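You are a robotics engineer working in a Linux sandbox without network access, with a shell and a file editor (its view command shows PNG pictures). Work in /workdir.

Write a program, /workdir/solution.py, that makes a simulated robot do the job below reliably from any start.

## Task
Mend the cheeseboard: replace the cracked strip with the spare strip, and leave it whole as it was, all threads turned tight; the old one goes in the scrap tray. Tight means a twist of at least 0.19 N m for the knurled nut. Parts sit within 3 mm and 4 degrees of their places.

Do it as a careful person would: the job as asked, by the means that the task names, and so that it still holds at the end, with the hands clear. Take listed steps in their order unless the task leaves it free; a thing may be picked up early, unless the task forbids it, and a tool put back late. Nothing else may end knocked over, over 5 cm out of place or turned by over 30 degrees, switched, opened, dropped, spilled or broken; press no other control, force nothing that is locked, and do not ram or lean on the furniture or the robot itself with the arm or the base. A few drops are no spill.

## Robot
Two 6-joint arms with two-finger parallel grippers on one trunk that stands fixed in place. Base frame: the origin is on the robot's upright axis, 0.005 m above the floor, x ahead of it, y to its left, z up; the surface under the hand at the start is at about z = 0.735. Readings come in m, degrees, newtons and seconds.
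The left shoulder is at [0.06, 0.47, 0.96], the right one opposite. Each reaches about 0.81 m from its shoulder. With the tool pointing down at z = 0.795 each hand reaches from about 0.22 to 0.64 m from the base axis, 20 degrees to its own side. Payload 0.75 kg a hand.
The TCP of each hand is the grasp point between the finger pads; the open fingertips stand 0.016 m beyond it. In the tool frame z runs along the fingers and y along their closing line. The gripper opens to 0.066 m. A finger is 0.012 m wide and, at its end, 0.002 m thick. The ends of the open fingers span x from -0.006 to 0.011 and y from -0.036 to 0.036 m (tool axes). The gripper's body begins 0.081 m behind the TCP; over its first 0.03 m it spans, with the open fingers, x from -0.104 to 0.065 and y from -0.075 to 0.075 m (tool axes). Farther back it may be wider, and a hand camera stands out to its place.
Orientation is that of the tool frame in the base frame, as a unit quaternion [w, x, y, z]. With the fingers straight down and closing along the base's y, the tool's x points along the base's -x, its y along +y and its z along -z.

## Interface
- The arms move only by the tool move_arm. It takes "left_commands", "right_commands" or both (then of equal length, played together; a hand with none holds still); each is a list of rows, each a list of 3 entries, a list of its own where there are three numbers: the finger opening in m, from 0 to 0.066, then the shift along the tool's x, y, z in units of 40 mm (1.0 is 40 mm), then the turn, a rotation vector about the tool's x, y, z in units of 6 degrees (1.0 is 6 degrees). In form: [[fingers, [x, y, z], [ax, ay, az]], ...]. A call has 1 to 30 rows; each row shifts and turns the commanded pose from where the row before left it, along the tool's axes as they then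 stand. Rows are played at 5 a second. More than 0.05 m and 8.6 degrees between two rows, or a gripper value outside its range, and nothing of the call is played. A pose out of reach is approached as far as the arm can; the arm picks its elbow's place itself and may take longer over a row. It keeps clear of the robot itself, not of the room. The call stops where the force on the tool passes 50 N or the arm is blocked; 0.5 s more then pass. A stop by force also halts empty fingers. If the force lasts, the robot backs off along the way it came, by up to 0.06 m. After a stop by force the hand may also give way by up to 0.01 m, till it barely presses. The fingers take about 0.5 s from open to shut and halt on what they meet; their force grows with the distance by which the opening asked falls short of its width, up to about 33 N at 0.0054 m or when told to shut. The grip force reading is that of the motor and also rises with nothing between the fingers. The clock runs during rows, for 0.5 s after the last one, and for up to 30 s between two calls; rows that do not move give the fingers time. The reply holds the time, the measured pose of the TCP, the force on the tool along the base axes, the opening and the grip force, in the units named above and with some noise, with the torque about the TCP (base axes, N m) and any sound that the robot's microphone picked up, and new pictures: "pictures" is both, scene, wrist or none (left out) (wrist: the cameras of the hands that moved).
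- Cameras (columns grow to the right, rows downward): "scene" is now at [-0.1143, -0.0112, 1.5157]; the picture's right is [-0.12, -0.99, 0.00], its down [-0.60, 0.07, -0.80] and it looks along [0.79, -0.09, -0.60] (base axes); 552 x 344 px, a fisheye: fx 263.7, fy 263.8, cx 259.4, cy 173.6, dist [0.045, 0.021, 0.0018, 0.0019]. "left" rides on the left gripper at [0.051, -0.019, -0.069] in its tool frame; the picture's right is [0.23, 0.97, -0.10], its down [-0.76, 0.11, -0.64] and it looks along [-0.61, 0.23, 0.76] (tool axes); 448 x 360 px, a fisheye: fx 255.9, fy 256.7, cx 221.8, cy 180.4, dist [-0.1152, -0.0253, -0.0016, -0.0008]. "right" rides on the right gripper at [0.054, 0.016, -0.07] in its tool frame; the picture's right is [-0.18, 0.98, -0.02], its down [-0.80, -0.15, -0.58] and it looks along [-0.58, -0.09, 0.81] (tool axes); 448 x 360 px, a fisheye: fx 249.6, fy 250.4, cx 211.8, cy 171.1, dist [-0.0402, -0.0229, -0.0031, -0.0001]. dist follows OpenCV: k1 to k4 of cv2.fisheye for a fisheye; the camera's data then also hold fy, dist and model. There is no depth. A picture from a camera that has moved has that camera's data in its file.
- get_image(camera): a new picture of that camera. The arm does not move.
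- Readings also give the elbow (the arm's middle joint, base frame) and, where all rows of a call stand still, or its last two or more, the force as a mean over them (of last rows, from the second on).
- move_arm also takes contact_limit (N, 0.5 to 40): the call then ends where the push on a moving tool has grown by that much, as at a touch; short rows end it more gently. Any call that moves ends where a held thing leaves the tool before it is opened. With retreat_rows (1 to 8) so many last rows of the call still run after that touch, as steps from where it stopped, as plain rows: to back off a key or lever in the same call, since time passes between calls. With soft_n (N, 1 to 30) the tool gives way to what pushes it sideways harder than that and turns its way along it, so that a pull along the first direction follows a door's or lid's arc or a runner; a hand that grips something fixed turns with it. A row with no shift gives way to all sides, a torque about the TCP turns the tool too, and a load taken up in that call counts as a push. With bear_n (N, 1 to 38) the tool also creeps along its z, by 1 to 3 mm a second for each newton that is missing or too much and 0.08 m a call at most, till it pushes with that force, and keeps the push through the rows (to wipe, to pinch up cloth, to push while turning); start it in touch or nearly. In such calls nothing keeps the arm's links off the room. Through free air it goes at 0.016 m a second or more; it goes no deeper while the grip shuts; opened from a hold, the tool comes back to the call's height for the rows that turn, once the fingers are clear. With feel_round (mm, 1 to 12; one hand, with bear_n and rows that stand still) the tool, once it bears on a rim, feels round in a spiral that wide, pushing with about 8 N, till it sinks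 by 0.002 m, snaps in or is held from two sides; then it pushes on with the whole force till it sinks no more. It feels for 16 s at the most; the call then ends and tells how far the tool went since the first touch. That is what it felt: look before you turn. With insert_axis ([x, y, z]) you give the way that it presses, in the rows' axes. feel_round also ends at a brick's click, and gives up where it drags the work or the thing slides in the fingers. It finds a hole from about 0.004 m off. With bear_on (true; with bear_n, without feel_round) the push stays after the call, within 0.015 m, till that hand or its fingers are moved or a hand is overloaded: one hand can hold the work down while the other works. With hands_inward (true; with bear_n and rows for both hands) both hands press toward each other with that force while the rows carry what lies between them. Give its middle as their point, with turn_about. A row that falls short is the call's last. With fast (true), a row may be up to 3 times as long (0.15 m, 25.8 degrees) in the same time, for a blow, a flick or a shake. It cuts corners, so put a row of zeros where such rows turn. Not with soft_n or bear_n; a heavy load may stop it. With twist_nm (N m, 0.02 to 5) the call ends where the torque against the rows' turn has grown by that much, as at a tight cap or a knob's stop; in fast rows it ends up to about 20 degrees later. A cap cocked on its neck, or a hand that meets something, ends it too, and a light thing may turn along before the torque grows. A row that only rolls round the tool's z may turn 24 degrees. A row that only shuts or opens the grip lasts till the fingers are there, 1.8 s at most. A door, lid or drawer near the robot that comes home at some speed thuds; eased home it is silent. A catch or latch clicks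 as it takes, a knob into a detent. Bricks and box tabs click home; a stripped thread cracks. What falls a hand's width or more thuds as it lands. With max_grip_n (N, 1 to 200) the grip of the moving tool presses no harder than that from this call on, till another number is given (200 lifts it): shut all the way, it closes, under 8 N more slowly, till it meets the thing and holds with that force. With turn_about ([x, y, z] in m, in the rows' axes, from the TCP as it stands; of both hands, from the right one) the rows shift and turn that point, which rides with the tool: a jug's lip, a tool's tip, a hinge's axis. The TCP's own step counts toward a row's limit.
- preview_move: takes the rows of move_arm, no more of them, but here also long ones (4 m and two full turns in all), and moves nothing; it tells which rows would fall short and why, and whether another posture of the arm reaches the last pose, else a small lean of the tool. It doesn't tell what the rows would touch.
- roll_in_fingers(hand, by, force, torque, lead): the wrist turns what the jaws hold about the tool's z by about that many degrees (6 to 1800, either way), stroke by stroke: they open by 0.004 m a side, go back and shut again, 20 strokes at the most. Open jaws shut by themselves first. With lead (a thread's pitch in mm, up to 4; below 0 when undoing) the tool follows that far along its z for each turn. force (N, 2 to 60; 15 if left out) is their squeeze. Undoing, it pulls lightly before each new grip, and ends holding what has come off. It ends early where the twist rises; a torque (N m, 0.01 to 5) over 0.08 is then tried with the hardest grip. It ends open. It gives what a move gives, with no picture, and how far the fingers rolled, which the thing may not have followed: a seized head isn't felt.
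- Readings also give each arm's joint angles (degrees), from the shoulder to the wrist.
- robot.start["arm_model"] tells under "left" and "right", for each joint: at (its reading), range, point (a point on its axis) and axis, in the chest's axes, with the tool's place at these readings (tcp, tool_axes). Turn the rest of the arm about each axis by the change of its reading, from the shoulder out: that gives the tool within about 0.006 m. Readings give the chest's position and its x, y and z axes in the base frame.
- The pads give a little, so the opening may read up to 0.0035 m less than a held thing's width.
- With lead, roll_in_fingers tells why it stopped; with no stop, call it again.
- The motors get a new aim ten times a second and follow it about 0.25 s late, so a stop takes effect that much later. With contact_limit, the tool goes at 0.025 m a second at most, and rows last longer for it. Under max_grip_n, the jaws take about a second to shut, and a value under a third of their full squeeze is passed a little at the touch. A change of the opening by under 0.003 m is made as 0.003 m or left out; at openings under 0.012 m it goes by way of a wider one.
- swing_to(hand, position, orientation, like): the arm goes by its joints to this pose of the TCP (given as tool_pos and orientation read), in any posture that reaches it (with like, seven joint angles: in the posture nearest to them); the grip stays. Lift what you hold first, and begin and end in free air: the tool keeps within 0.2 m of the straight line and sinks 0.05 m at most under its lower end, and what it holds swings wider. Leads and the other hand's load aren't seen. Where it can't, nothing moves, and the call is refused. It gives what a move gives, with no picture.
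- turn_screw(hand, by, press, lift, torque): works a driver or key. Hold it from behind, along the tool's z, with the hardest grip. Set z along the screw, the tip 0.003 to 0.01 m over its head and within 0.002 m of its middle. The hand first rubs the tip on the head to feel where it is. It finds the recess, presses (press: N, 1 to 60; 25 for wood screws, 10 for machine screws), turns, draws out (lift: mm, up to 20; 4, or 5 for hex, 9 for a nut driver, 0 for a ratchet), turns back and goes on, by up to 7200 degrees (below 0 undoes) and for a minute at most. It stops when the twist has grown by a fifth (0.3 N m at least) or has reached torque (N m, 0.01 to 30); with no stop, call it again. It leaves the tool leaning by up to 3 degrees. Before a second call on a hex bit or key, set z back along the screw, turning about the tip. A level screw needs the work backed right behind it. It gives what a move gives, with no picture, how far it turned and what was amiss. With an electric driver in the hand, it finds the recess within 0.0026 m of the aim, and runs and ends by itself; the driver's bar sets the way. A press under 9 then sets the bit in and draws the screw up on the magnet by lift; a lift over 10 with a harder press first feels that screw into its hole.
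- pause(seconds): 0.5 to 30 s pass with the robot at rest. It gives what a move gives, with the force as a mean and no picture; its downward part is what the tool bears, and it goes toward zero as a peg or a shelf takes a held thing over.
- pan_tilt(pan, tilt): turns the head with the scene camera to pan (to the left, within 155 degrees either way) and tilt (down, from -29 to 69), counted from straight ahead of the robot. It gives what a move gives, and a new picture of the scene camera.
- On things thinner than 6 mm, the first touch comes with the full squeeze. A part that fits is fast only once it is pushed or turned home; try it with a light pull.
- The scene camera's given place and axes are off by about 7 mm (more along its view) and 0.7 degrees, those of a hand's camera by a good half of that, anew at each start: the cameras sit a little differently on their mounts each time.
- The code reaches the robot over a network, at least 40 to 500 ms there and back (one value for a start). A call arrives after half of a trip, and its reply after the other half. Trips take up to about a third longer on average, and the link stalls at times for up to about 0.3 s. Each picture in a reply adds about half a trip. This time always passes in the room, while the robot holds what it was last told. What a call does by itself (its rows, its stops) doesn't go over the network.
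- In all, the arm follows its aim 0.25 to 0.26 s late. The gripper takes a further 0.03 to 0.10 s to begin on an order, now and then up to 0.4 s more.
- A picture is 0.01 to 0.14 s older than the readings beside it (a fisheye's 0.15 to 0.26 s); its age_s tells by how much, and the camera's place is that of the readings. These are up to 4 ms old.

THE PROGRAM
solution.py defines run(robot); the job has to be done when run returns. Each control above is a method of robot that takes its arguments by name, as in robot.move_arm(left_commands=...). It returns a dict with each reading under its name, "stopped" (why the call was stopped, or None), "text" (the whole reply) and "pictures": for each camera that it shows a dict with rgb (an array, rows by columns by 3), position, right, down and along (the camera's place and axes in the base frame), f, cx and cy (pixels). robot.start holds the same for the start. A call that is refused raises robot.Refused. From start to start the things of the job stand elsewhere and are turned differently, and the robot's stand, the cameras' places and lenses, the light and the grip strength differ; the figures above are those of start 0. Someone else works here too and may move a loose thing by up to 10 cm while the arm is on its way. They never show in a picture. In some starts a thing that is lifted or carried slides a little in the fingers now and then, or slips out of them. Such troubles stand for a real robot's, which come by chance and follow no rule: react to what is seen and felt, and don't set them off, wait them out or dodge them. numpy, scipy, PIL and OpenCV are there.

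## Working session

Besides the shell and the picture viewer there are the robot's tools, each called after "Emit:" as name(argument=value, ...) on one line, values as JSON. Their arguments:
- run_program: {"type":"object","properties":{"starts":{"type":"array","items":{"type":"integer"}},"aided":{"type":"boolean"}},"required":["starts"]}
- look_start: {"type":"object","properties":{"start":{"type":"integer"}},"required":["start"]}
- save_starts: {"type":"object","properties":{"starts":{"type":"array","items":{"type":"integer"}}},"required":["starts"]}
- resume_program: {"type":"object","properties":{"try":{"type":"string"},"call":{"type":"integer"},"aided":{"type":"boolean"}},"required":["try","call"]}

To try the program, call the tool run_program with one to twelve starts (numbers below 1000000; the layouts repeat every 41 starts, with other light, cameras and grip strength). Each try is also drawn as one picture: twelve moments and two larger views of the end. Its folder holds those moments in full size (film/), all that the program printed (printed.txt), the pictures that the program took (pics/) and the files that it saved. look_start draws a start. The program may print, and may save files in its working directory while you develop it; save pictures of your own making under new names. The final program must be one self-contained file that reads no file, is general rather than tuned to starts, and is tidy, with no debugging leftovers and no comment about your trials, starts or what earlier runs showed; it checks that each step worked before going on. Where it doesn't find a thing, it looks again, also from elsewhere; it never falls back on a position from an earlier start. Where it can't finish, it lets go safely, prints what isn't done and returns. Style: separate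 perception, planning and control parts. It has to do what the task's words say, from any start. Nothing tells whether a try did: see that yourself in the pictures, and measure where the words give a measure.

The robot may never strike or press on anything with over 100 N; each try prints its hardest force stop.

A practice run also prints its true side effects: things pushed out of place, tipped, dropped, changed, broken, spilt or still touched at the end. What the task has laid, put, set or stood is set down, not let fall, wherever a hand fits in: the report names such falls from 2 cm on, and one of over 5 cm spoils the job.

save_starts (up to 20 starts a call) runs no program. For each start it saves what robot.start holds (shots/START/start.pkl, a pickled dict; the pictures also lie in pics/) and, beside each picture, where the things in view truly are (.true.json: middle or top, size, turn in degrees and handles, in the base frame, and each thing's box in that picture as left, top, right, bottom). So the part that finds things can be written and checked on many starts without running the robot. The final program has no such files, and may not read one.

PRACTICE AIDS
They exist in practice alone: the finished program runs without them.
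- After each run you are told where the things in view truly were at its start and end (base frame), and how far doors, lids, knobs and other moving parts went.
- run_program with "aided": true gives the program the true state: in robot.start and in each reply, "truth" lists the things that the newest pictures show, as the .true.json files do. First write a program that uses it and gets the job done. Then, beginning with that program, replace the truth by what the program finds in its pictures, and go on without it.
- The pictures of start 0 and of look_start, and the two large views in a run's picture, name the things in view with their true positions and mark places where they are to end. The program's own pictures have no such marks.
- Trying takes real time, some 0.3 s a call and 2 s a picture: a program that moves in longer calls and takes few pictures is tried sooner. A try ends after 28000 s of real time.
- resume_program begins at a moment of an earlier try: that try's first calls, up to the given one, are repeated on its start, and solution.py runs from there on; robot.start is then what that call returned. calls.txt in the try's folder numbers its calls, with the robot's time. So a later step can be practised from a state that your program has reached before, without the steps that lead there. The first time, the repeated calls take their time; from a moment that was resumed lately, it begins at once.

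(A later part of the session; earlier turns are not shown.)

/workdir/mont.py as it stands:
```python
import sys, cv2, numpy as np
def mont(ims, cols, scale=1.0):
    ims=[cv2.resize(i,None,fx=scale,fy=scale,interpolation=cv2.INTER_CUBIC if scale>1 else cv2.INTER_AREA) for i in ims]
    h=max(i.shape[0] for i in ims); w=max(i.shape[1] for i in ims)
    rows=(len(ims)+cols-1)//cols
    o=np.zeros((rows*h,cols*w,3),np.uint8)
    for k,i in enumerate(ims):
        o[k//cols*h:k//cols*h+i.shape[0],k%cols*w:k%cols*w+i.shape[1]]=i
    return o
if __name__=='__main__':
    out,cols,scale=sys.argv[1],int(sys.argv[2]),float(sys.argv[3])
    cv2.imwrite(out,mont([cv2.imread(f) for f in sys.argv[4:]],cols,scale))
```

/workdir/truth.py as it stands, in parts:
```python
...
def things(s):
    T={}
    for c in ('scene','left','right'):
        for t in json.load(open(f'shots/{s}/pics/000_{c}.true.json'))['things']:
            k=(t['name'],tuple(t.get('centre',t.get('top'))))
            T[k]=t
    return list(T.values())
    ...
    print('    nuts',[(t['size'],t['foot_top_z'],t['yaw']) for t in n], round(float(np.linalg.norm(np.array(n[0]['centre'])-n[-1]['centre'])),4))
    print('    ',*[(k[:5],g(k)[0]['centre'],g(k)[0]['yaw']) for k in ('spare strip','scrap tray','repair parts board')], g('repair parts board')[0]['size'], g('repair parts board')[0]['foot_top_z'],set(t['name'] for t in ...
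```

```bash
cd /workdir; sed -i "s/for k in ('spare strip','scrap tray','repair parts board')\]/for k in ('spare strip','scrap tray','repair parts board') if g(k)]/" truth.py; python3 truth.py 13 20; grep -o '{"name": "leaflet[^}]*}' shots/*/pics/*.true.json | head -20; python3 mont.py v/b.png 2 2 shots/9/pics/000_left.png shots/9/pics/000_right.png shots/3/pics/000_left.png shots/3/pics/000_right.png
```

```text
13 [0.452, 0.076] -84.0 [0.236, 0.024, 0.204] [0.752, 0.956] pada15 mapl28 crac43 mapl28 hand47 top 0.945
    nuts [([0.027, 0.027, 0.016], [0.945, 0.961], -84.0), ([0.027, 0.027, 0.016], [0.945, 0.961], -84.0)] 0.161
shots/1/pics/000_left.true.json:{"name": "leaflet", "centre": [0.684, 0.176, 0.864], "size": [0.42, 0.193, 0.265], "yaw": -89.0, "tilt": 0, "foot_top_z": [0.732, 0.997], "box": [68, 177, 308, 357]}
shots/1/pics/000_right.true.json:{"name": "leaflet", "centre": [0.684, 0.176, 0.864], "size": [0.42, 0.193, 0.265], "yaw": -89.0, "tilt": 0, "foot_top_z": [0.732, 0.997], "box": [249, 200, 432, 360]}
shots/1/pics/000_scene.true.json:{"name": "leaflet", "centre": [0.684, 0.176, 0.864], "size": [0.42, 0.193, 0.265], "yaw": -89.0, "tilt": 0, "foot_top_z": [0.732, 0.997], "box": [181, 169, 292, 250]}
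shots/10/pics/000_left.true.json:{"name": "leaflet", "centre": [0.641, -0.031, 0.875], "size": [0.42, 0.193, 0.265], "yaw": -99.0, "tilt": 0, "foot_top_z": [0.742, 1.008], "box": [28, 189, 224, 331]}
shots/10/pics/000_right.true.json:{"name": "leaflet", "centre": [0.641, -0.031, 0.875], "size": [0.42, 0.193, 0.265], "yaw": -99.0, "tilt": 0, "foot_top_z": [0.742, 1.008], "box": [209, 184, 435, 356]}
shots/10/pics/000_scene.true.json:{"name": "leaflet", "centre": [0.641, -0.031, 0.875], "size": [0.42, 0.193, 0.265], "yaw": -99.0, "tilt": 0, "foot_top_z": [0.742, 1.008], "box": [300, 8, 450, 137]}
shots/14/pics/000_left.true.json:{"name": "leaflet", "centre": [0.627, 0.247, 0.874], "size": [0.42, 0.193, 0.265], "yaw": -90.0, "tilt": 0, "foot_top_z": [0.741, 1.007], "box": [35, 87, 257, 323]}
shots/14/pics/000_right.true.json:{"name": "leaflet", "centre": [0.627, 0.247, 0.874], "size": [0.42, 0.193, 0.265], "yaw": -90.0, "tilt": 0, "foot_top_z": [0.741, 1.007], "box": [291, 137, 439, 322]}
shots/14/pics/000_scene.true.json:{"name": "leaflet", "centre": [0.627, 0.247, 0.874], "size": [0.42, 0.193, 0.265], "yaw": -90.0, "tilt": 0, "foot_top_z": [0.741, 1.007], "box": [233, 11, 355, 100]}
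shots/16/pics/000_left.true.json:{"name": "leaflet", "centre": [0.655, 0.022, 0.874], "size": [0.42, 0.193, 0.265], "yaw": -88.0, "tilt": 0, "foot_top_z": [0.741, 1.006], "box": [38, 139, 199, 311]}
shots/16/pics/000_right.true.json:{"name": "leaflet", "centre": [0.655, 0.022, 0.874], "size": [0.42, 0.193, 0.265], "yaw": -88.0, "tilt": 0, "foot_top_z": [0.741, 1.006], "box": [187, 182, 376, 342]}
shots/16/pics/000_scene.true.json:{"name": "leaflet", "centre": [0.655, 0.022, 0.874], "size": [0.42, 0.193, 0.265], "yaw": -88.0, "tilt": 0, "foot_top_z": [0.741, 1.006], "box": [122, -18, 270, 88]}
shots/18/pics/000_left.true.json:{"name": "leaflet", "centre": [0.721, 0.182, 0.87], "size": [0.42, 0.193, 0.265], "yaw": -97.0, "tilt": 0, "foot_top_z": [0.738, 1.003], "box": [43, 133, 236, 332]}
shots/18/pics/000_right.true.json:{"name": "leaflet", "centre": [0.721, 0.182, 0.87], "size": [0.42, 0.193, 0.265], "yaw": -97.0, "tilt": 0, "foot_top_z": [0.738, 1.003], "box": [281, 199, 454, 366]}
shots/18/pics/000_scene.true.json:{"name": "leaflet", "centre": [0.721, 0.182, 0.87], "size": [0.42, 0.193, 0.265], "yaw": -97.0, "tilt": 0, "foot_top_z": [0.738, 1.003], "box": [291, -43, 441, 86]}
shots/2/pics/000_left.true.json:{"name": "leaflet", "centre": [0.673, 0.163, 0.879], "size": [0.42, 0.193, 0.265], "yaw": -92.0, "tilt": 0, "foot_top_z": [0.746, 1.012], "box": [-3, 72, 193, 340]}
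shots/2/pics/000_right.true.json:{"name": "leaflet", "centre": [0.673, 0.163, 0.879], "size": [0.42, 0.193, 0.265], "yaw": -92.0, "tilt": 0, "foot_top_z": [0.746, 1.012], "box": [256, 155, 416, 325]}
shots/2/pics/000_scene.true.json:{"name": "leaflet", "centre": [0.673, 0.163, 0.879], "size": [0.42, 0.193, 0.265], "yaw": -92.0, "tilt": 0, "foot_top_z": [0.746, 1.012], "box": [186, -11, 305, 73]}
shots/3/pics/000_left.true.json:{"name": "leaflet", "centre": [0.652, 0.167, 0.874], "size": [0.42, 0.193, 0.265], "yaw": -96.0, "tilt": 0, "foot_top_z": [0.742, 1.007], "box": [24, 90, 229, 299]}
shots/3/pics/000_right.true.json:{"name": "leaflet", "centre": [0.652, 0.167, 0.874], "size": [0.42, 0.193, 0.265], "yaw": -96.0, "tilt": 0, "foot_top_z": [0.742, 1.007], "box": [265, 130, 428, 311]}
Traceback (most recent call last):
  File "/workdir/truth.py", line 20, in <module>
    print('    ',*[(k[:5],g(k)[0]['centre'],g(k)[0]['yaw']) for k in ('spare strip','scrap tray','repair parts board') if g(k)], g('repair parts board')[0]['size'], g('repair parts board')[0]['foot_top_z'],set(t['name'] for t in T if 'strip' not in t['name'])-{'knurled nut','scrap tray','repair parts board','board cradle'})
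                                                                                                                                 ~~~~~~~~~~~~~~~~~~~~~~~^^^
IndexError: list index out of range
```

View /workdir/v/b.png

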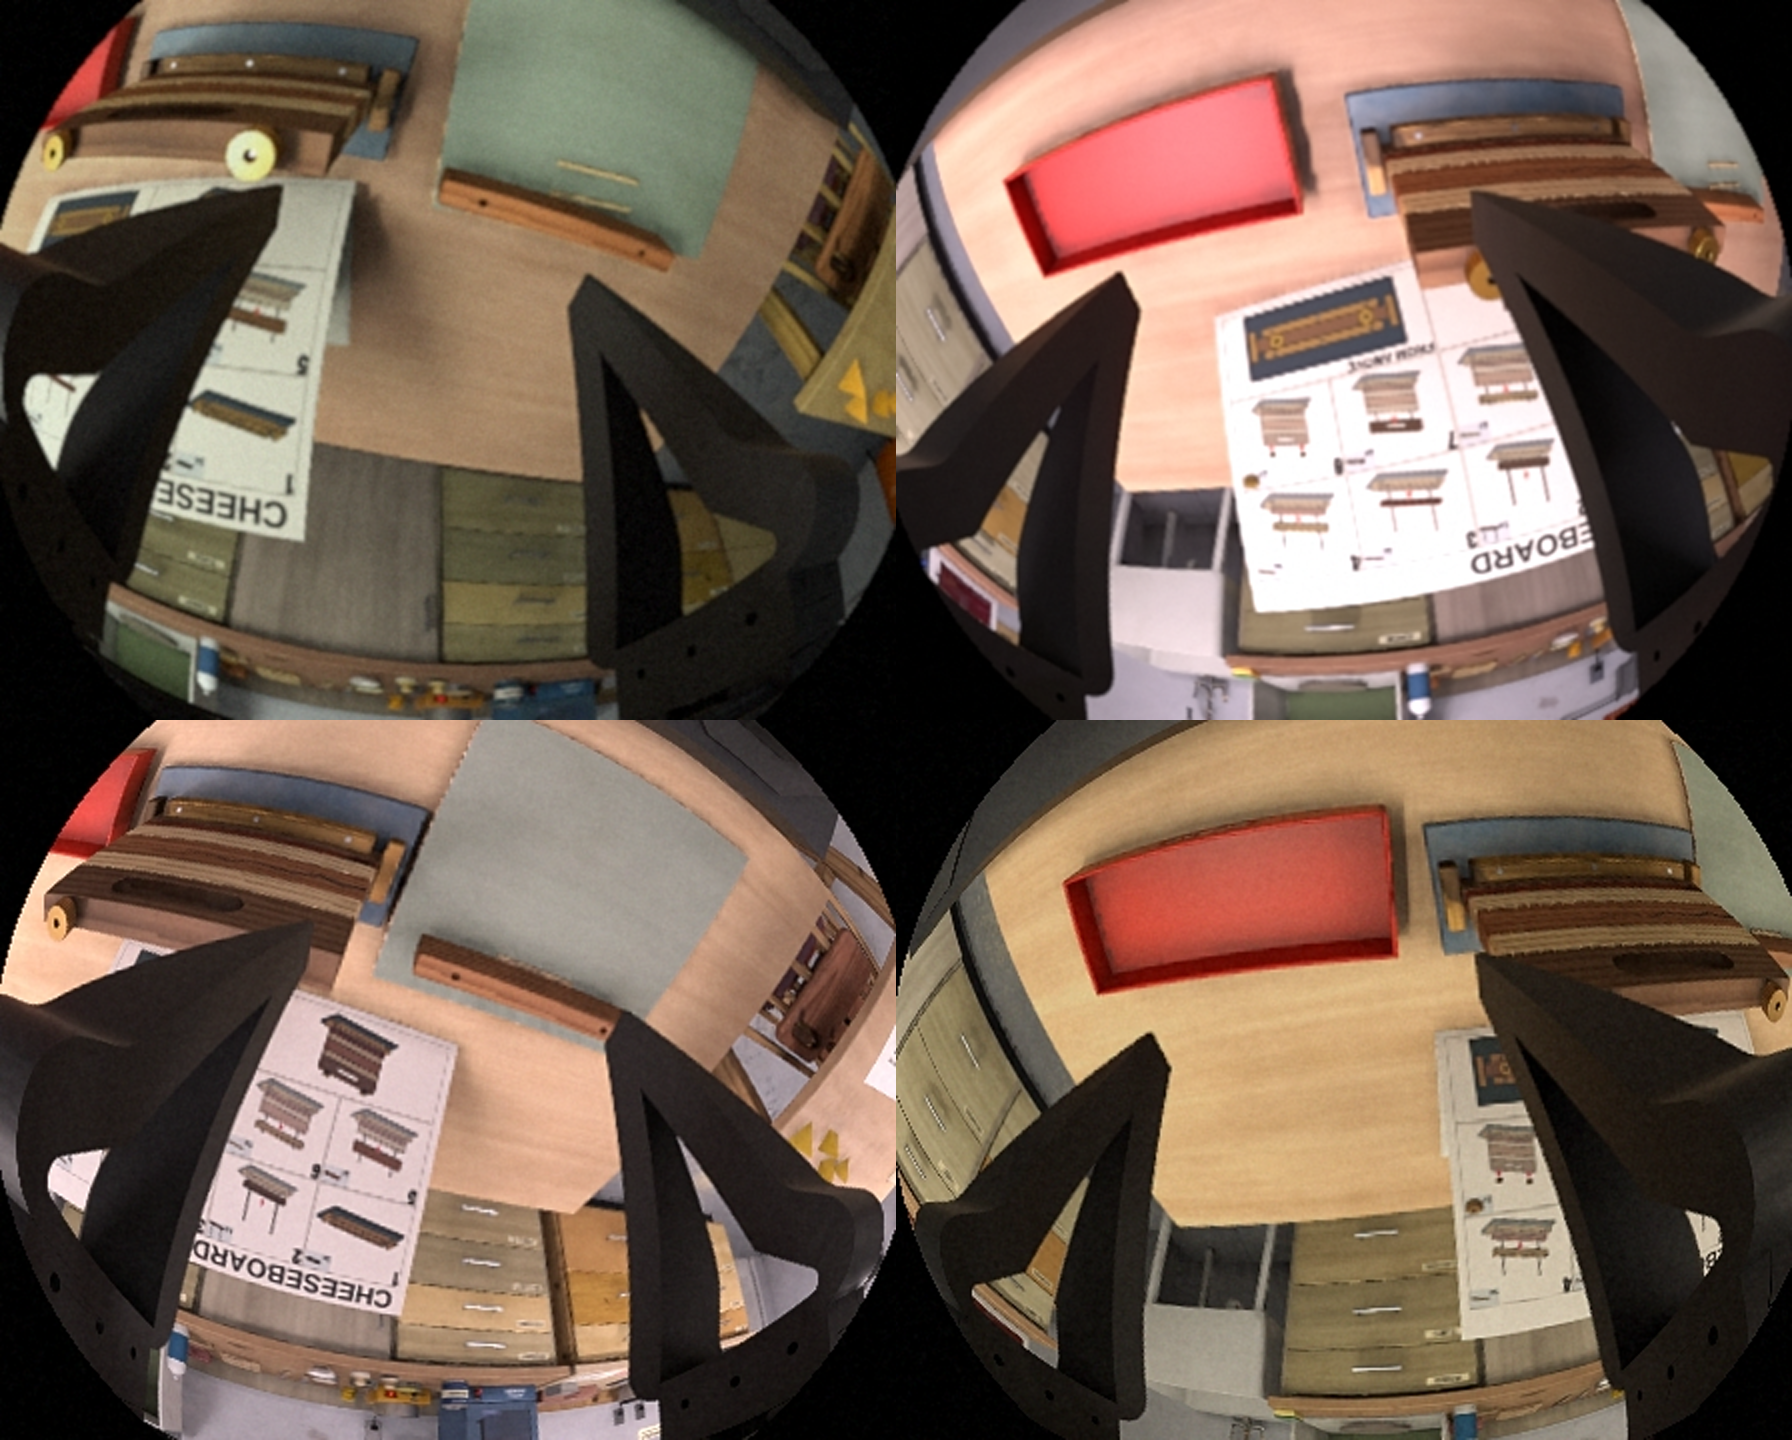

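Emit:
save_starts(starts=[20,21,22,23,24,25,26,27,28,29,30,31,32,33,34,35,36,37,38,39])

```text
shots/20: start.pkl, pics/000_scene.true.json, pics/000_right.true.json, pics/000_left.true.json
shots/21: start.pkl, pics/000_scene.true.json, pics/000_right.true.json, pics/000_left.true.json
shots/22: start.pkl, pics/000_scene.true.json, pics/000_right.true.json, pics/000_left.true.json
shots/23: start.pkl, pics/000_scene.true.json, pics/000_right.true.json, pics/000_left.true.json
shots/24: start.pkl, pics/000_scene.true.json, pics/000_right.true.json, pics/000_left.true.json
shots/25: start.pkl, pics/000_scene.true.json, pics/000_right.true.json, pics/000_left.true.json
shots/26: start.pkl, pics/000_scene.true.json, pics/000_right.true.json, pics/000_left.true.json
shots/27: start.pkl, pics/000_scene.true.json, pics/000_right.true.json, pics/000_left.true.json
shots/28: start.pkl, pics/000_scene.true.json, pics/000_right.true.json, pics/000_left.true.json
shots/29: start.pkl, pics/000_scene.true.json, pics/000_right.true.json, pics/000_left.true.json
shots/30: start.pkl, pics/000_scene.true.json, pics/000_right.true.json, pics/000_left.true.json
shots/31: start.pkl, pics/000_scene.true.json, pics/000_right.true.json, pics/000_left.true.json
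shots/32: start.pkl, pics/000_scene.true.json, pics/000_right.true.json, pics/000_left.true.json
shots/33: start.pkl, pics/000_scene.true.json, pics/000_right.true.json, pics/000_left.true.json
shots/34: start.pkl, pics/000_scene.true.json, pics/000_right.true.json, pics/000_left.true.json
shots/35: start.pkl, pics/000_scene.true.json, pics/000_right.true.json, pics/000_left.true.json
shots/36: start.pkl, pics/000_scene.true.json, pics/000_right.true.json, pics/000_left.true.json
shots/37: start.pkl, pics/000_scene.true.json, pics/000_right.true.json, pics/000_left.true.json
shots/38: start.pkl, pics/000_scene.true.json, pics/000_right.true.json, pics/000_left.true.json
shots/39: start.pkl, pics/000_scene.true.json, pics/000_right.true.json, pics/000_left.true.json
```

```bash
cd /workdir; cat > /tmp/t.py <<'E'
import sys; sys.path.insert(0,'/workdir')
from truth import *
import numpy as np, pickle
for s in range(40):
    T=things(s)
    st=sorted([t for t in T if 'strip' in t['name'] and 'spare' not in t['name']],key=lambda t:t['foot_top_z'][0])
    g=lambda n:[t for t in T if t['name']==n and 'centre' in t]
    r=st[0]
    f=lambda k:(f"{k[:4]} {g(k)[0]['centre'][0]:.3f} {g(k)[0]['centre'][1]:.3f} {g(k)[0]['yaw']:4.0f}" if g(k) else k[:4]+' -')
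    sp=g('spare strip')
    print(f"{s:2d}",r['centre'][:2],r['yaw'],r['size'][0],' '.join(f"{t['name'][:1]}{t['size'][2]*1000:.0f}" + ('' if abs(t['yaw']-r['yaw'])<3 else '*') for t in st[1:]),st[-1]['foot_top_z'][1],'|',f('spare strip'),sp and (sp[0]['size'][2],sp[0]['foot_top_z'][0]),'|',f('repair parts board'),'|',f('scrap tray'),'|',f('leaflet'))
for s in range(0,40,2):
    S=pickle.load(open(f'shots/{s}/start.pkl','rb'))
    from scipy.spatial.transform import Rotation as Ro
    o=[]
    for h in ('left','right'):
        q=S[h+'_orientation']; R=Ro.from_quat(q[1:]+q[:1]).as_matrix(); p=S['pictures'][h]
        o+=[np.round(R.T@(p['position']-S[h+'_tool_pos']),3),np.round(R.T@p['along'],2),p['f'],p['rgb'].shape[:2]]
    print(s,*o,S['pictures']['scene']['position'],S['pictures']['scene']['f'],S['chest position'])
E
python3 /tmp/t.py
```

```text
 0 [0.503, 0.077] -89.0 0.207 p13 m24 c38 m24 h41 0.918 | spar 0.554 0.373  -89 (0.038, 0.744) | repa 0.469 0.372  -89 | scra 0.370 -0.196  -96 | leaf -
 1 [0.4, 0.103] -83.0 0.209 p13 m25 c38 m25 h42 0.916 | spar 0.421 0.403  -83 (0.038, 0.74) | repa 0.336 0.393  -83 | scra 0.498 -0.176  -93 | leaf 0.684 0.176  -89
 2 [0.419, 0.138] -93.0 0.228 p14 m27 c41 m27 h46 0.947 | spar 0.500 0.429  -93 (0.041, 0.756) | repa 0.407 0.434  -93 | scra 0.388 -0.221  -97 | leaf 0.673 0.163  -92
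 3 [0.394, 0.131] -93.0 0.235 p15 m28 c43 m28 h47 0.949 | spar 0.473 0.423  -93 (0.043, 0.751) | repa 0.377 0.427  -93 | scra 0.344 -0.181  -99 | leaf 0.652 0.167  -96
 4 [0.416, 0.019] -90.0 0.227 p14 m27 c41 m27 h45 0.936 | spar 0.479 0.314  -90 (0.041, 0.745) | repa 0.386 0.314  -90 | scra 0.379 -0.298  -91 | leaf -
 5 [0.422, 0.109] -94.0 0.223 p14 m26 c40 m26 h45 0.931 | spar 0.503 0.399  -94 (0.04, 0.743) | repa 0.412 0.406  -94 | scra 0.426 -0.209 -107 | leaf -
 6 [0.411, 0.121] -86.0 0.218 p14 m26 c40 m26 h44 0.93 | spar 0.449 0.420  -86 (0.04, 0.747) | repa 0.361 0.414  -86 | scra 0.340 -0.190  -86 | leaf -
 7 [0.445, 0.087] -91.0 0.221 p14 m26 c40 m26 h44 0.935 | spar 0.510 0.381  -91 (0.04, 0.749) | repa 0.420 0.382  -91 | scra 0.338 -0.243  -91 | leaf -
 8 [0.368, 0.112] -91.0 0.214 p14 m25 c39 m25 h43 0.92 | spar 0.428 0.407  -91 (0.039, 0.739) | repa 0.340 0.407  -91 | scra 0.370 -0.186  -97 | leaf -
 9 [0.372, 0.09] -88.0 0.224 p14 m26 c41 m26 h45 0.94 | spar 0.425 0.386  -88 (0.041, 0.752) | repa 0.299 0.395  -82 | scra 0.350 -0.230  -90 | leaf 0.582 0.011  -81
10 [0.391, 0.071] -90.0 0.235 p15 m28 c43 m28 h47 0.95 | spar 0.460 0.366  -90 (0.043, 0.752) | repa 0.364 0.367  -90 | scra 0.368 -0.273  -94 | leaf 0.641 -0.031  -99
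11 [0.427, 0.095] -88.0 0.229 p15 m27 c42 m27 h46 0.95 | spar 0.478 0.392  -88 (0.042, 0.757) | repa 0.385 0.388  -88 | scra 0.353 -0.213  -90 | leaf -
12 [0.408, 0.14] -92.0 0.208 p13 m25 c38 m25 h42 0.914 | spar 0.475 0.433  -92 (0.038, 0.739) | repa 0.390 0.436  -92 | scra 0.381 -0.162  -61 | leaf -
13 [0.452, 0.076] -84.0 0.236 p15 m28 c43 m28 h47 0.945 | spar 0.486 0.376  -84 (0.043, 0.747) | repa - | scra 0.414 -0.232  -94 | leaf -
14 [0.38, 0.136] -88.0 0.225 p14 m27 c41 m27 h45 0.94 | spar 0.433 0.433  -88 (0.041, 0.751) | repa 0.341 0.430  -88 | scra 0.451 -0.165  -96 | leaf 0.627 0.247  -90
15 [0.411, 0.137] -94.0 0.232 p15 m27 c42 m27 h46 0.943 | spar 0.497 0.426  -94 (0.042, 0.748) | repa 0.402 0.433  -94 | scra 0.312 -0.188  -94 | leaf -
16 [0.379, 0.122] -90.0 0.225 p14 m27 c41 m27 h45 0.939 | spar 0.439 0.417  -90 (0.041, 0.75) | repa - | scra 0.386 -0.193  -77 | leaf 0.655 0.022  -88
17 [0.439, 0.11] -88.0 0.214 p14 m25 c39 m25 h43 0.921 | spar 0.484 0.408  -88 (0.039, 0.741) | repa 0.397 0.404  -88 | scra 0.372 -0.174  -89 | leaf -
18 [0.427, 0.109] -96.0 0.22 p14 m26 c40 m26 h44 0.932 | spar 0.516 0.397  -96 (0.04, 0.747) | repa 0.426 0.406  -96 | scra 0.372 -0.203  -98 | leaf 0.721 0.182  -97
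19 [0.424, 0.059] -88.0 0.214 p14 m25 c39 m25 h43 0.938 | spar 0.471 0.356  -88 (0.039, 0.758) | repa 0.420 0.344  -85 | scra 0.461 -0.233  -62 | leaf -
20 [0.442, 0.036] -88.0 0.213 p14 m25 c39 m25 h43 0.923 | spar 0.487 0.333  -88 (0.039, 0.744) | repa 0.400 0.329  -88 | scra 0.451 -0.255  -82 | leaf -
21 [0.447, 0.157] -87.0 0.216 p14 m26 c39 m26 h43 0.936 | spar 0.491 0.455  -87 (0.039, 0.754) | repa - | scra 0.376 -0.165 -100 | leaf -
22 [0.368, 0.077] -95.0 0.213 p14 m25 c39 m25 h43 0.933 | spar 0.450 0.366  -95 (0.039, 0.753) | repa 0.363 0.373  -95 | scra 0.338 -0.224  -85 | leaf 0.623 -0.018  -83
23 [0.418, 0.096] -86.0 0.211 p13 m25 c38 m25 h42 0.931 | spar 0.452 0.395  -86 (0.038, 0.754) | repa 0.367 0.388  -86 | scra 0.464 -0.194  -82 | leaf 0.703 0.108  -88
24 [0.456, 0.058] -86.0 0.229 p15 m27 c42 m27 h46 0.934 | spar 0.500 0.357  -86 (0.042, 0.742) | repa 0.406 0.351  -86 | scra 0.503 -0.262  -85 | leaf -
25 [0.441, 0.088] -84.0 0.217 p14 m26 c40 m26 h43 0.938 | spar 0.471 0.387  -84 (0.04, 0.755) | repa - | scra 0.362 -0.248  -91 | leaf -
26 [0.436, 0.039] -92.0 0.219 p14 m26 c40 m26 h44 0.943 | spar 0.505 0.332  -92 (0.04, 0.759) | repa 0.415 0.335  -92 | scra 0.350 -0.286 -111 | leaf -
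27 [0.407, 0.207] -85.0 0.222 p14 m26 c40 m26 h44 0.941 | spar 0.444 0.506  -85 (0.04, 0.754) | repa 0.354 0.499  -85 | scra 0.450 -0.091  -88 | leaf 0.670 0.256  -80
28 [0.382, 0.101] -86.0 0.206 p13 m24 c37 m24 h41 0.929 | spar 0.417 0.399  -86 (0.037, 0.756) | repa 0.333 0.393  -86 | scra 0.429 -0.186  -79 | leaf -
29 [0.451, 0.09] -95.0 0.224 p14 m26 c41 m26 h45 0.93 | spar 0.536 0.379  -95 (0.041, 0.742) | repa 0.445 0.386  -95 | scra 0.337 -0.236  -86 | leaf -
30 [0.442, 0.083] -92.0 0.228 p14 m27 c41 m27 h46 0.943 | spar 0.516 0.376  -92 (0.041, 0.752) | repa 0.423 0.379  -92 | scra 0.412 -0.246 -106 | leaf -
31 [0.399, 0.159] -90.0 0.233 p15 m28 c42 m28 h47 0.94 | spar 0.466 0.454  -90 (0.042, 0.744) | repa - | scra 0.417 -0.177  -86 | leaf -
32 [0.404, 0.092] -97.0 0.206 p13 m24 c37 m24 h41 0.922 | spar 0.492 0.379  -97 (0.037, 0.749) | repa 0.409 0.389  -97 | scra 0.273 -0.192 -101 | leaf 0.657 0.034 -109
33 [0.479, 0.146] -86.0 0.231 p15 m27 c42 m27 h46 0.934 | spar 0.524 0.445  -86 (0.042, 0.74) | repa - | scra 0.359 -0.120  -82 | leaf -
34 [0.4, 0.121] -96.0 0.228 p15 m27 c41 m27 h46 0.935 | spar 0.492 0.409  -96 (0.041, 0.744) | repa 0.399 0.418  -96 | scra 0.352 -0.215  -97 | leaf -
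35 [0.344, 0.127] -88.0 0.235 p15 m28 c43 m28 h47 0.941 | spar 0.400 0.424  -88 (0.043, 0.744) | repa 0.304 0.421  -88 | scra 0.392 -0.185  -69 | leaf 0.602 0.220  -96
36 [0.482, 0.09] -94.0 0.219 p14 m26 c40 m26 h44 0.925 | spar 0.560 0.381  -94 (0.04, 0.742) | repa - | scra 0.333 -0.210 -100 | leaf -
37 [0.44, 0.058] -85.0 0.206 p13 m24 c38 m24 h41 0.929 | spar 0.466 0.357  -85 (0.038, 0.756) | repa 0.419 0.363  -99 | scra 0.375 -0.268  -94 | leaf -
38 [0.422, 0.095] -87.0 0.228 p15 m27 c41 m27 h46 0.933 | spar 0.470 0.393  -87 (0.041, 0.742) | repa 0.377 0.388  -87 | scra 0.404 -0.220  -93 | leaf -
39 [0.373, 0.111] -90.0 0.21 p13 m25 c38 m25 h42 0.921 | spar 0.427 0.406  -90 (0.038, 0.744) | repa 0.342 0.406  -90 | scra 0.452 -0.162 -133 | leaf 0.638 0.218  -93
0 [ 0.051 -0.018 -0.068] [-0.61  0.23  0.76] 255.9 (360, 448) [ 0.056  0.017 -0.071] [-0.58 -0.09  0.81] 249.6 (360, 448) [-0.1143 -0.0112  1.5157] 263.7 [0.0001, 0.0001, 0.9601]
2 [ 0.051 -0.014 -0.072] [-0.5   0.17  0.85] 260.6 (360, 448) [ 0.059  0.013 -0.071] [-0.6  -0.14  0.79] 258.6 (360, 448) [-0.1455  0.0041  1.4656] 240.7 [0.0001, -0.0001, 0.9599]
4 [ 0.052 -0.017 -0.07 ] [-0.65  0.13  0.75] 254.6 (360, 448) [ 0.054  0.02  -0.07 ] [-0.5  -0.15  0.85] 246.9 (360, 448) [-0.1147  0.018   1.5174] 245.8 [-0.0001, 0.0, 0.9601]
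6 [ 0.053 -0.018 -0.068] [-0.54  0.19  0.82] 257.4 (360, 448) [ 0.055  0.018 -0.073] [-0.56 -0.22  0.8 ] 250.8 (360, 448) [-0.125   0.0244  1.5009] 238.3 [-0.0, 0.0, 0.9602]
8 [ 0.05  -0.011 -0.066] [-0.55  0.09  0.83] 251.8 (360, 448) [ 0.054  0.02  -0.073] [-0.6  -0.11  0.79] 268.9 (360, 448) [-0.1224  0.0178  1.5022] 257.6 [0.0002, -0.0001, 0.96]
10 [ 0.054 -0.011 -0.07 ] [-0.55  0.08  0.83] 242.9 (360, 448) [ 0.05   0.009 -0.07 ] [-0.51 -0.19  0.84] 264.1 (360, 448) [-0.141   0.0253  1.4824] 277.1 [-0.0, 0.0, 0.9599]
12 [ 0.053 -0.015 -0.067] [-0.58  0.1   0.81] 241.6 (360, 448) [ 0.056  0.015 -0.069] [-0.56 -0.13  0.82] 254.6 (360, 448) [-0.1486  0.0076  1.4726] 246.6 [0.0, 0.0001, 0.96]
14 [ 0.047 -0.012 -0.066] [-0.51  0.18  0.84] 244.6 (360, 448) [ 0.055  0.017 -0.069] [-0.57 -0.18  0.8 ] 254.0 (360, 448) [-0.1448  0.0231  1.4785] 242.8 [0.0001, 0.0001, 0.9601]
16 [ 0.055 -0.017 -0.07 ] [-0.56  0.11  0.82] 264.2 (360, 448) [ 0.052  0.014 -0.069] [-0.6  -0.11  0.79] 256.8 (360, 448) [-0.1501 -0.0152  1.4726] 263.8 [-0.0001, -0.0001, 0.96]
18 [ 0.056 -0.017 -0.071] [-0.61  0.09  0.78] 245.3 (360, 448) [ 0.055  0.012 -0.069] [-0.52 -0.19  0.83] 267.0 (360, 448) [-0.1553  0.0281  1.4725] 265.6 [0.0, 0.0, 0.9601]
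20 [ 0.054 -0.016 -0.068] [-0.59  0.14  0.8 ] 270.3 (360, 448) [ 0.053  0.016 -0.068] [-0.55 -0.15  0.82] 251.1 (360, 448) [-0.1245  0.0324  1.506 ] 273.0 [-0.0002, -0.0001, 0.96]
22 [ 0.048 -0.012 -0.067] [-0.53  0.21  0.82] 247.3 (360, 448) [ 0.047  0.009 -0.067] [-0.61 -0.18  0.77] 243.2 (360, 448) [-0.1232  0.0202  1.5017] 267.1 [-0.0, 0.0001, 0.9599]
24 [ 0.052 -0.014 -0.067] [-0.62  0.1   0.78] 261.5 (360, 448) [ 0.049  0.013 -0.07 ] [-0.63 -0.11  0.77] 249.5 (360, 448) [-0.1327  0.0082  1.4867] 252.5 [-0.0, -0.0001, 0.9601]
26 [ 0.05  -0.014 -0.068] [-0.57  0.16  0.81] 268.8 (360, 448) [ 0.053  0.021 -0.068] [-0.61 -0.11  0.78] 249.5 (360, 448) [-0.1257 -0.0116  1.4956] 249.2 [-0.0, -0.0, 0.9599]
28 [ 0.055 -0.012 -0.069] [-0.53  0.1   0.85] 256.7 (360, 448) [ 0.05   0.021 -0.071] [-0.64 -0.16  0.75] 252.9 (360, 448) [-0.1156  0.032   1.5254] 280.7 [-0.0001, 0.0, 0.96]
30 [ 0.056 -0.01  -0.068] [-0.64  0.13  0.76] 241.1 (360, 448) [ 0.052  0.021 -0.073] [-0.52 -0.1   0.85] 258.6 (360, 448) [-0.1218  0.0262  1.507 ] 251.5 [0.0001, 0.0001, 0.9598]
32 [ 0.051 -0.008 -0.069] [-0.54  0.1   0.84] 246.9 (360, 448) [ 0.052  0.009 -0.07 ] [-0.55 -0.17  0.82] 247.7 (360, 448) [-0.1296  0.037   1.5011] 264.1 [0.0, -0.0001, 0.9601]
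34 [ 0.049 -0.016 -0.068] [-0.53  0.12  0.84] 272.3 (360, 448) [ 0.053  0.015 -0.071] [-0.58 -0.14  0.8 ] 252.0 (360, 448) [-0.1096  0.0033  1.5275] 251.9 [-0.0001, -0.0001, 0.9599]
36 [ 0.051 -0.013 -0.068] [-0.6   0.09  0.79] 258.2 (360, 448) [ 0.051  0.02  -0.07 ] [-0.62 -0.19  0.76] 257.2 (360, 448) [-0.125  -0.0283  1.5029] 250.5 [0.0, -0.0003, 0.9601]
38 [ 0.052 -0.019 -0.066] [-0.57  0.16  0.81] 248.0 (360, 448) [ 0.057  0.012 -0.071] [-0.54 -0.19  0.82] 255.1 (360, 448) [-0.1482 -0.0031  1.4725] 270.0 [0.0001, -0.0, 0.9601]
```

```bash
cd /workdir; cat > kin.py <<'E'
import numpy as np
from scipy.spatial.transform import Rotation as Rot
def unit(v):
    v=np.asarray(v,float); return v/np.linalg.norm(v)
def rot(v): return Rot.from_rotvec(v).as_matrix()
def rvec(R): return Rot.from_matrix(R).as_rotvec()
def rz(d): return rot([0,0,np.radians(d)])
def rx(d): return rot([np.radians(d),0,0])
def ry(d): return rot([0,np.radians(d),0])
def pose(R=np.eye(3),p=(0,0,0)):
    T=np.eye(4); T[:3,:3]=R; T[:3,3]=p; return T
def inv(T): return pose(T[:3,:3].T,-T[:3,:3].T@T[:3,3])
def read_pose(r,h):
    q=r[h+'_orientation']; return pose(Rot.from_quat(list(q[1:])+[q[0]]).as_matrix(),r[h+'_tool_pos'])
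def quat(R):
    q=Rot.from_matrix(R).as_quat(); return [float(q[3]),*map(float,q[:3])]
DOWN=np.diag([-1.,1,-1])
def tool_R(az,tilt):
    """fingers lean toward azimuth az by tilt, camera on the upper side"""
    return rz(az)@ry(-tilt)@rz(180)@DOWN
class Chain:
    def __init__(s,start,h):
        m=start['arm_model'][h]; s.at=np.array(m['at']); s.axis=np.array(m['axis']); s.pt=np.array(m['point']); s.rng=np.array(m['range'])
        s.T0=pose(Rot.from_matrix(np.array(m['tool_axes']).T).as_matrix(),m['tcp']); s.C=pose(np.eye(3),[0,0,0.96])
    def fk(s,q,jac=False):
        T=s.C.copy(); A=[];P=[]
        for i in range(7):
            if i==2: A.append(np.zeros(3));P.append(np.zeros(3)); continue
            a=unit(s.axis[i]); A.append(T[:3,:3]@a); P.append(T[:3,:3]@s.pt[i]+T[:3,3])
            R=rot(a*np.radians(q[i]-s.at[i])); T=T@pose(R,s.pt[i]-R@s.pt[i])
        T=T@s.T0
        if jac:
            A=np.array(A); return T,np.vstack([np.cross(A,T[:3,3]-np.array(P)).T,A.T])
        return T
    def ik(s,T,q):
        q=np.array(q,float)
        for _ in range(100):
            F,J=s.fk(q,True); e=np.r_[T[:3,3]-F[:3,3],rvec(T[:3,:3]@F[:3,:3].T)]
            if np.abs(e).max()<1e-5: return q
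            W=np.array([1,1,1,.2,.2,.2]); J=J*W[:,None]
            d=np.linalg.solve(J.T@J+1e-5*np.eye(7),J.T@(e*W)); d*=min(1,.3/max(np.abs(d).max(),1e-9))
            q=np.clip(q+np.degrees(d),s.rng[:,0],s.rng[:,1])
        return None
E
cat > dev.py <<'E'
import numpy as np, pickle, time
from kin import *
np.set_printoptions(precision=2,suppress=True,linewidth=200)
class Dev:
    def __init__(s,robot):
        s.robot=robot; s.r=robot.start; s.log=[('start',{},robot.start,None)]
        s.cmd={h:read_pose(s.r,h) for h in('left','right')}; s.g={h:.066 for h in s.cmd}
    def call(s,name,tag=None,**k):
        t=time.time()
        r=getattr(s.robot,name)(**k)
        if 'left_tool_pos' in r: s.r=r
        s.log.append((tag or name,k,r,{h:T.copy() for h,T in s.cmd.items()})); r['real']=time.time()-t
        return r
    def save(s): pickle.dump(s.log,open('log.pkl','wb'))
    def now(s,h): return read_pose(s.r,h)
    def show(s,h,tag=''):
        r=s.r; T=s.now(h); C=s.cmd[h]
        print(len(s.log)-1,tag,h[0],'t',r['clock'],'p',T[:3,3]*1000,'err',(T[:3,3]-C[:3,3])*1000,np.degrees(rvec(T[:3,:3]@C[:3,:3].T)),'F',r[h+'_wrist_force'],r[h+'_ft_torque'],'g',r[h+'_grip_width'],r[h+'_grip_force'],r['stopped'] or '',round(r.get('real',0),1))
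    def rows(s,h,T,step=.02,astep=6,g=None):
        C=s.cmd[h]; dp=T[:3,3]-C[:3,3]; w=rvec(C[:3,:3].T@T[:3,:3])
        n=int(max(1,np.ceil(np.linalg.norm(dp)/step),np.ceil(np.degrees(np.linalg.norm(w))/astep)))
        if g is not None: s.g[h]=g
        out=[[s.g[h],((C[:3,:3]@rot(w*i/n)).T@dp/n/.04).tolist(),(np.degrees(w)/n/6).tolist()] for i in range(n)]
        s.cmd[h]=T.copy(); return out
    def go(s,h,T,step=.02,astep=6,g=None,still=0,tag='',**k):
        rows=[]
        for X in (T if isinstance(T,list) else [T]): rows+=s.rows(h,X,step,astep,g)
        rows+=[[s.g[h],[0,0,0],[0,0,0]]]*still
        for i in range(0,len(rows),30):
            r=s.call('move_arm',tag=tag,**{h+'_commands':rows[i:i+30]},**k)
        s.show(h,tag); return r
    def swing(s,h,T,like=None,tag='swing'):
        s.cmd[h]=T.copy()
        k={} if like is None else {'like':list(map(float,like))}
        r=s.call('swing_to',hand=h,position=T[:3,3].tolist(),orientation=quat(T[:3,:3]),**k); s.show(h,tag); return r
    def pic(s,c,tag='pic'): return s.call('get_image',tag=tag,camera=c)
def tr(r,name):
    return [t for t in r['truth'] if t['name']==name and 'centre' in t]
E
cat > solution.py <<'E'
from dev import *
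import os
def run(robot):
    d=Dev(robot)
    try:
        print(os.getcwd(), type(robot.start['truth']), robot.start['truth'] if isinstance(robot.start['truth'],dict) else robot.start['truth'][:2])
        hs=tr(robot.start,'handle strip')[0]; top=np.array([*hs['centre'][:2],hs['foot_top_z'][1]]); yaw=hs['yaw']
        r=d.go('left',d.cmd['left'],tag='zero'); print(r['text']); print(r.keys())
        for i in range(2): d.go('left',d.cmd['left'],tag='zero')
        T=pose(tool_R(yaw,36),top+[0,0,.07])
        r=d.go('left',T,tag='over',still=2)
        r=d.pic('left'); print(r['text'],r.keys(),r['real'])
        for i in range(2): d.go('left',d.cmd['left'],tag='zero')
        for ax in range(3):
            for sg in (1,1,1,1,1,1,-1,-1,-1,-1,-1,-1):
                T=d.cmd['left'].copy(); T[ax,3]+=sg*.002; d.go('left',T,tag=f'ax{ax}')
            d.pic('left')
        T=pose(tool_R(55,75),top+[-.08,-.16,.0])
        d.go('right',T,tag='obs'); d.pic('right')
        r=d.call('pan_tilt',pan=10,tilt=50); print(r['text'],r['real'])
        d.go('left',pose(tool_R(yaw,36),top+[0,0.075,.05])); d.pic('left')
        d.go('left',d.cmd['left'],g=0.022,still=3); d.pic('left')
        d.go('left',d.cmd['left'],g=0.0,still=3); d.pic('left')
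        sp=tr(robot.start,'spare strip')[0]; st=np.array([*sp['centre'][:2],sp['foot_top_z'][1]])
        d.go('left',pose(tool_R(yaw,36),[*st[:2],top[2]+.05]),g=.066); d.pic('left')
        d.go('left',pose(tool_R(yaw,36),st+[0,0,.05])); d.pic('left')
        d.go('left',pose(tool_R(-30,50),st+[-.06,0,.05])); d.pic('left')
    finally: d.save()
E
```

```text
(no output)
```

Emit:
run_program(starts=[1], aided=true)

```text
start 1: the program crashed; ended at 0 s after 0 calls; force stops 0; side effects: none; picture: runs/004_start1/film.png
truly, at the start (base frame, m): rod strip middle [0.4, 0.103, 0.836], turned -83.0 degrees; padauk board strip middle [0.4, 0.103, 0.78], turned -83.0 degrees; maple board strip middle [0.4, 0.103, 0.799], turned -83.0 degrees; spare strip middle [0.421, 0.403, 0.759], turned -83.0 degrees; maple board strip middle [0.4, 0.103, 0.862], turned -83.0 degrees; handle strip middle [0.4, 0.103, 0.895], turned -83.0 degrees; knurled nut middle [0.392, 0.174, 0.923], turned -83.0 degrees; knurled nut middle [0.409, 0.032, 0.923], turned -83.0 degrees; cracked strip middle [0.4, 0.103, 0.831], turned -83.0 degrees; scrap tray top [0.498, -0.176, 0.736], turned -93.0 degrees; board cradle middle [0.4, 0.103, 0.748], turned -83.0 degrees; repair parts board middle [0.336, 0.393, 0.739], turned -83.0 degrees; scrap tray middle [0.498, -0.176, 0.751], turned -93.0 degrees; leaflet middle [0.684, 0.176, 0.864], turned -89.0 degrees
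truly, at the end (base frame, m): rod strip middle [0.4, 0.103, 0.836], turned -83.0 degrees; padauk board strip middle [0.4, 0.103, 0.78], turned -83.0 degrees; maple board strip middle [0.4, 0.103, 0.799], turned -83.0 degrees; spare strip middle [0.421, 0.403, 0.759], turned -83.0 degrees; maple board strip middle [0.4, 0.103, 0.862], turned -83.0 degrees; handle strip middle [0.4, 0.103, 0.895], turned -83.0 degrees; knurled nut middle [0.392, 0.174, 0.923], turned -83.0 degrees; knurled nut middle [0.409, 0.032, 0.923], turned -83.0 degrees; cracked strip middle [0.4, 0.103, 0.831], turned -83.0 degrees; scrap tray top [0.498, -0.176, 0.736], turned -93.0 degrees; board cradle middle [0.4, 0.103, 0.748], turned -83.0 degrees; repair parts board middle [0.336, 0.393, 0.739], turned -83.0 degrees; scrap tray middle [0.498, -0.176, 0.751], turned -93.0 degrees; leaflet middle [0.684, 0.176, 0.864], turned -89.0 degrees
Traceback (most recent call last):
  File "solution.py", line 1, in <module>
    from dev import *
ModuleNotFoundError: No module named 'dev'
```

```bash
cd /workdir; cp solution.py exp1.py; cat > mk.sh <<'E'
#!/bin/bash
# concatenate development modules into solution.py
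cat "$@" | grep -v -E '^from (kin|dev|geo|see|plan|ctl|job|vis)[a-z_0-9]* import' > /workdir/solution.py
python3 -m py_compile /workdir/solution.py
E
chmod +x mk.sh; ./mk.sh kin.py dev.py exp1.py
```

```text
(no output)
```

Emit:
run_program(starts=[1], aided=true)

```text
start 1: the program ran to its end; ended at 60 s after 61 calls; force stops 0; side effects: none; picture: runs/005_start1/film.png
truly, at the start (base frame, m): rod strip middle [0.4, 0.103, 0.836], turned -83.0 degrees; padauk board strip middle [0.4, 0.103, 0.78], turned -83.0 degrees; maple board strip middle [0.4, 0.103, 0.799], turned -83.0 degrees; spare strip middle [0.421, 0.403, 0.759], turned -83.0 degrees; maple board strip middle [0.4, 0.103, 0.862], turned -83.0 degrees; handle strip middle [0.4, 0.103, 0.895], turned -83.0 degrees; knurled nut middle [0.392, 0.174, 0.923], turned -83.0 degrees; knurled nut middle [0.409, 0.032, 0.923], turned -83.0 degrees; cracked strip middle [0.4, 0.103, 0.831], turned -83.0 degrees; scrap tray top [0.498, -0.176, 0.736], turned -93.0 degrees; board cradle middle [0.4, 0.103, 0.748], turned -83.0 degrees; repair parts board middle [0.336, 0.393, 0.739], turned -83.0 degrees; scrap tray middle [0.498, -0.176, 0.751], turned -93.0 degrees; leaflet middle [0.684, 0.176, 0.864], turned -89.0 degrees
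truly, at the end (base frame, m): rod strip middle [0.4, 0.103, 0.836], turned -83.0 degrees; padauk board strip middle [0.4, 0.103, 0.78], turned -83.0 degrees; maple board strip middle [0.4, 0.103, 0.799], turned -83.0 degrees; spare strip middle [0.421, 0.403, 0.759], turned -83.0 degrees; maple board strip middle [0.4, 0.103, 0.862], turned -83.0 degrees; handle strip middle [0.4, 0.103, 0.895], turned -83.0 degrees; knurled nut middle [0.392, 0.174, 0.923], turned -83.0 degrees; knurled nut middle [0.409, 0.032, 0.923], turned -83.0 degrees; cracked strip middle [0.4, 0.103, 0.831], turned -83.0 degrees; repair parts board middle [0.336, 0.393, 0.739], turned -83.0 degrees; board cradle middle [0.4, 0.103, 0.748], turned -83.0 degrees; scrap tray middle [0.498, -0.176, 0.751], turned -93.0 degrees; finishing pyramid middle [0.333, 0.776, 0.891], turned 115.0 degrees; leaflet middle [0.684, 0.176, 0.864], turned -89.0 degrees
g 0.066 0.0  0.6
40 ax2 l t 35.4 p [399.7 104.3 989.9] err [-0.3  1.3 -6.1] [0.57 0.75 0.18] F [0.5, -0.2, -0.5] [0.03, 0.03, -0.03] g 0.066 0.0  0.5
41 ax2 l t 36.2 p [400.  104.1 990.1] err [ 0.   1.1 -3.9] [0.48 0.64 0.13] F [3.1, -1.0, 0.6] [0.12, 0.16, -0.13] g 0.066 0.1  0.5
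42 ax2 l t 37.0 p [400.8 103.8 990.2] err [ 0.8  0.8 -1.8] [0.42 0.36 0.05] F [3.4, -1.0, 0.5] [0.16, 0.14, -0.12] g 0.066 0.0  0.5
43 ax2 l t 37.9 p [401.1 103.4 990.1] err [1.1 0.4 0.1] [0.17 0.24 0.  ] F [3.0, -1.9, 1.6] [0.11, 0.16, -0.12] g 0.066 0.0  0.5
44 ax2 l t 38.7 p [401.1 103.2 989.5] err [1.1 0.2 1.5] [0.02 0.08 0.05] F [3.6, -1.7, 2.5] [0.11, 0.14, -0.14] g 0.066 0.2  0.8
45 ax2 l t 39.6 p [401.  103.4 988.9] err [1.  0.4 2.9] [-0.05 -0.01  0.07] F [2.4, -1.1, 1.7] [0.16, 0.12, -0.1] g 0.066 0.1  0.5
47 obs r t 45.0 p [322.4 -55.6 932.3] err [ 2.4  1.4 16.3] [-3.05 -2.43  5.72] F [1.1, 1.6, 3.3] [-0.2, 0.1, 0.04] g 0.066 0.0  2.9
clock: 46.5
left_tool_pos: [0.4009, 0.1034, 0.9887]
left_orientation: [0.205, 0.713, -0.63, 0.232]
left_wrist_force: [3.5, -1.2, 2.0]
left_ft_torque: [0.13, 0.15, -0.1]
left_grip_width: 0.066
left_grip_force: 0.0
left_joint angles: [37.5, 12.9, 0.0, 94.4, 32.8, 50.7, 118.3]
left_elbow: [0.1591, 0.394, 1.2389]
right_tool_pos: [0.3224, -0.0556, 0.9323]
right_orientation: [-0.281, 0.681, 0.421, 0.53]
right_wrist_force: [0.4, 1.4, 3.9]
right_ft_torque: [-0.19, 0.07, 0.02]
right_grip_width: 0.066
right_grip_force: 0.0
right_joint angles: [56.4, 14.1, 0.0, 131.9, 175.1, 39.9, -1.0]
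right_elbow: [0.132, -0.361, 1.236]
chest position: [0.0, -0.0001, 0.9599]
chest axes: [[1.0, 0.0, 0.0], [0.0, 1.0, 0.0], [0.0, 0.0, 1.0]]
head pan, tilt: [10.0, 50.0] 1.5047438144683838
50  l t 48.1 p [400.2 175.8 958.4] err [ 0.2 -2.2 -7.6] [ 0.46  0.9  -0.12] F [6.0, -3.7, -0.9] [0.03, 0.02, 0.0] g 0.066 0.0  0.9
52  l t 49.9 p [400.4 176.3 958.9] err [ 0.4 -1.7 -7.1] [ 0.24  0.76 -0.25] F [6.0, -3.5, -1.8] [0.04, -0.02, -0.03] g 0.0216 0.0  0.9
54  l t 51.8 p [400.5 176.  959.3] err [ 0.5 -2.  -6.7] [ 0.07  0.57 -0.28] F [5.0, -4.3, -0.5] [0.06, -0.02, -0.03] g 0.0 26.1  1.0
56  l t 55.0 p [418.2 400.7 967. ] err [-2.8 -2.3  1. ] [-0.85  0.07  0.21] F [-5.6, -1.3, -1.2] [0.01, -0.16, 0.16] g 0.066 0.1  1.7
58  l t 57.2 p [423.1 402.1 833.1] err [ 2.1 -0.9  5.1] [-0.72 -0.43 -0.06] F [1.2, 0.9, 2.3] [-0.1, 0.13, -0.15] g 0.066 0.1  1.1
60  l t 60.2 p [361.6 400.8 826.1] err [ 0.6 -2.2 -1.9] [-0.65  0.49  0.11] F [4.8, 2.5, -4.9] [0.04, 0.06, 0.02] g 0.066 0.0  1.6
```

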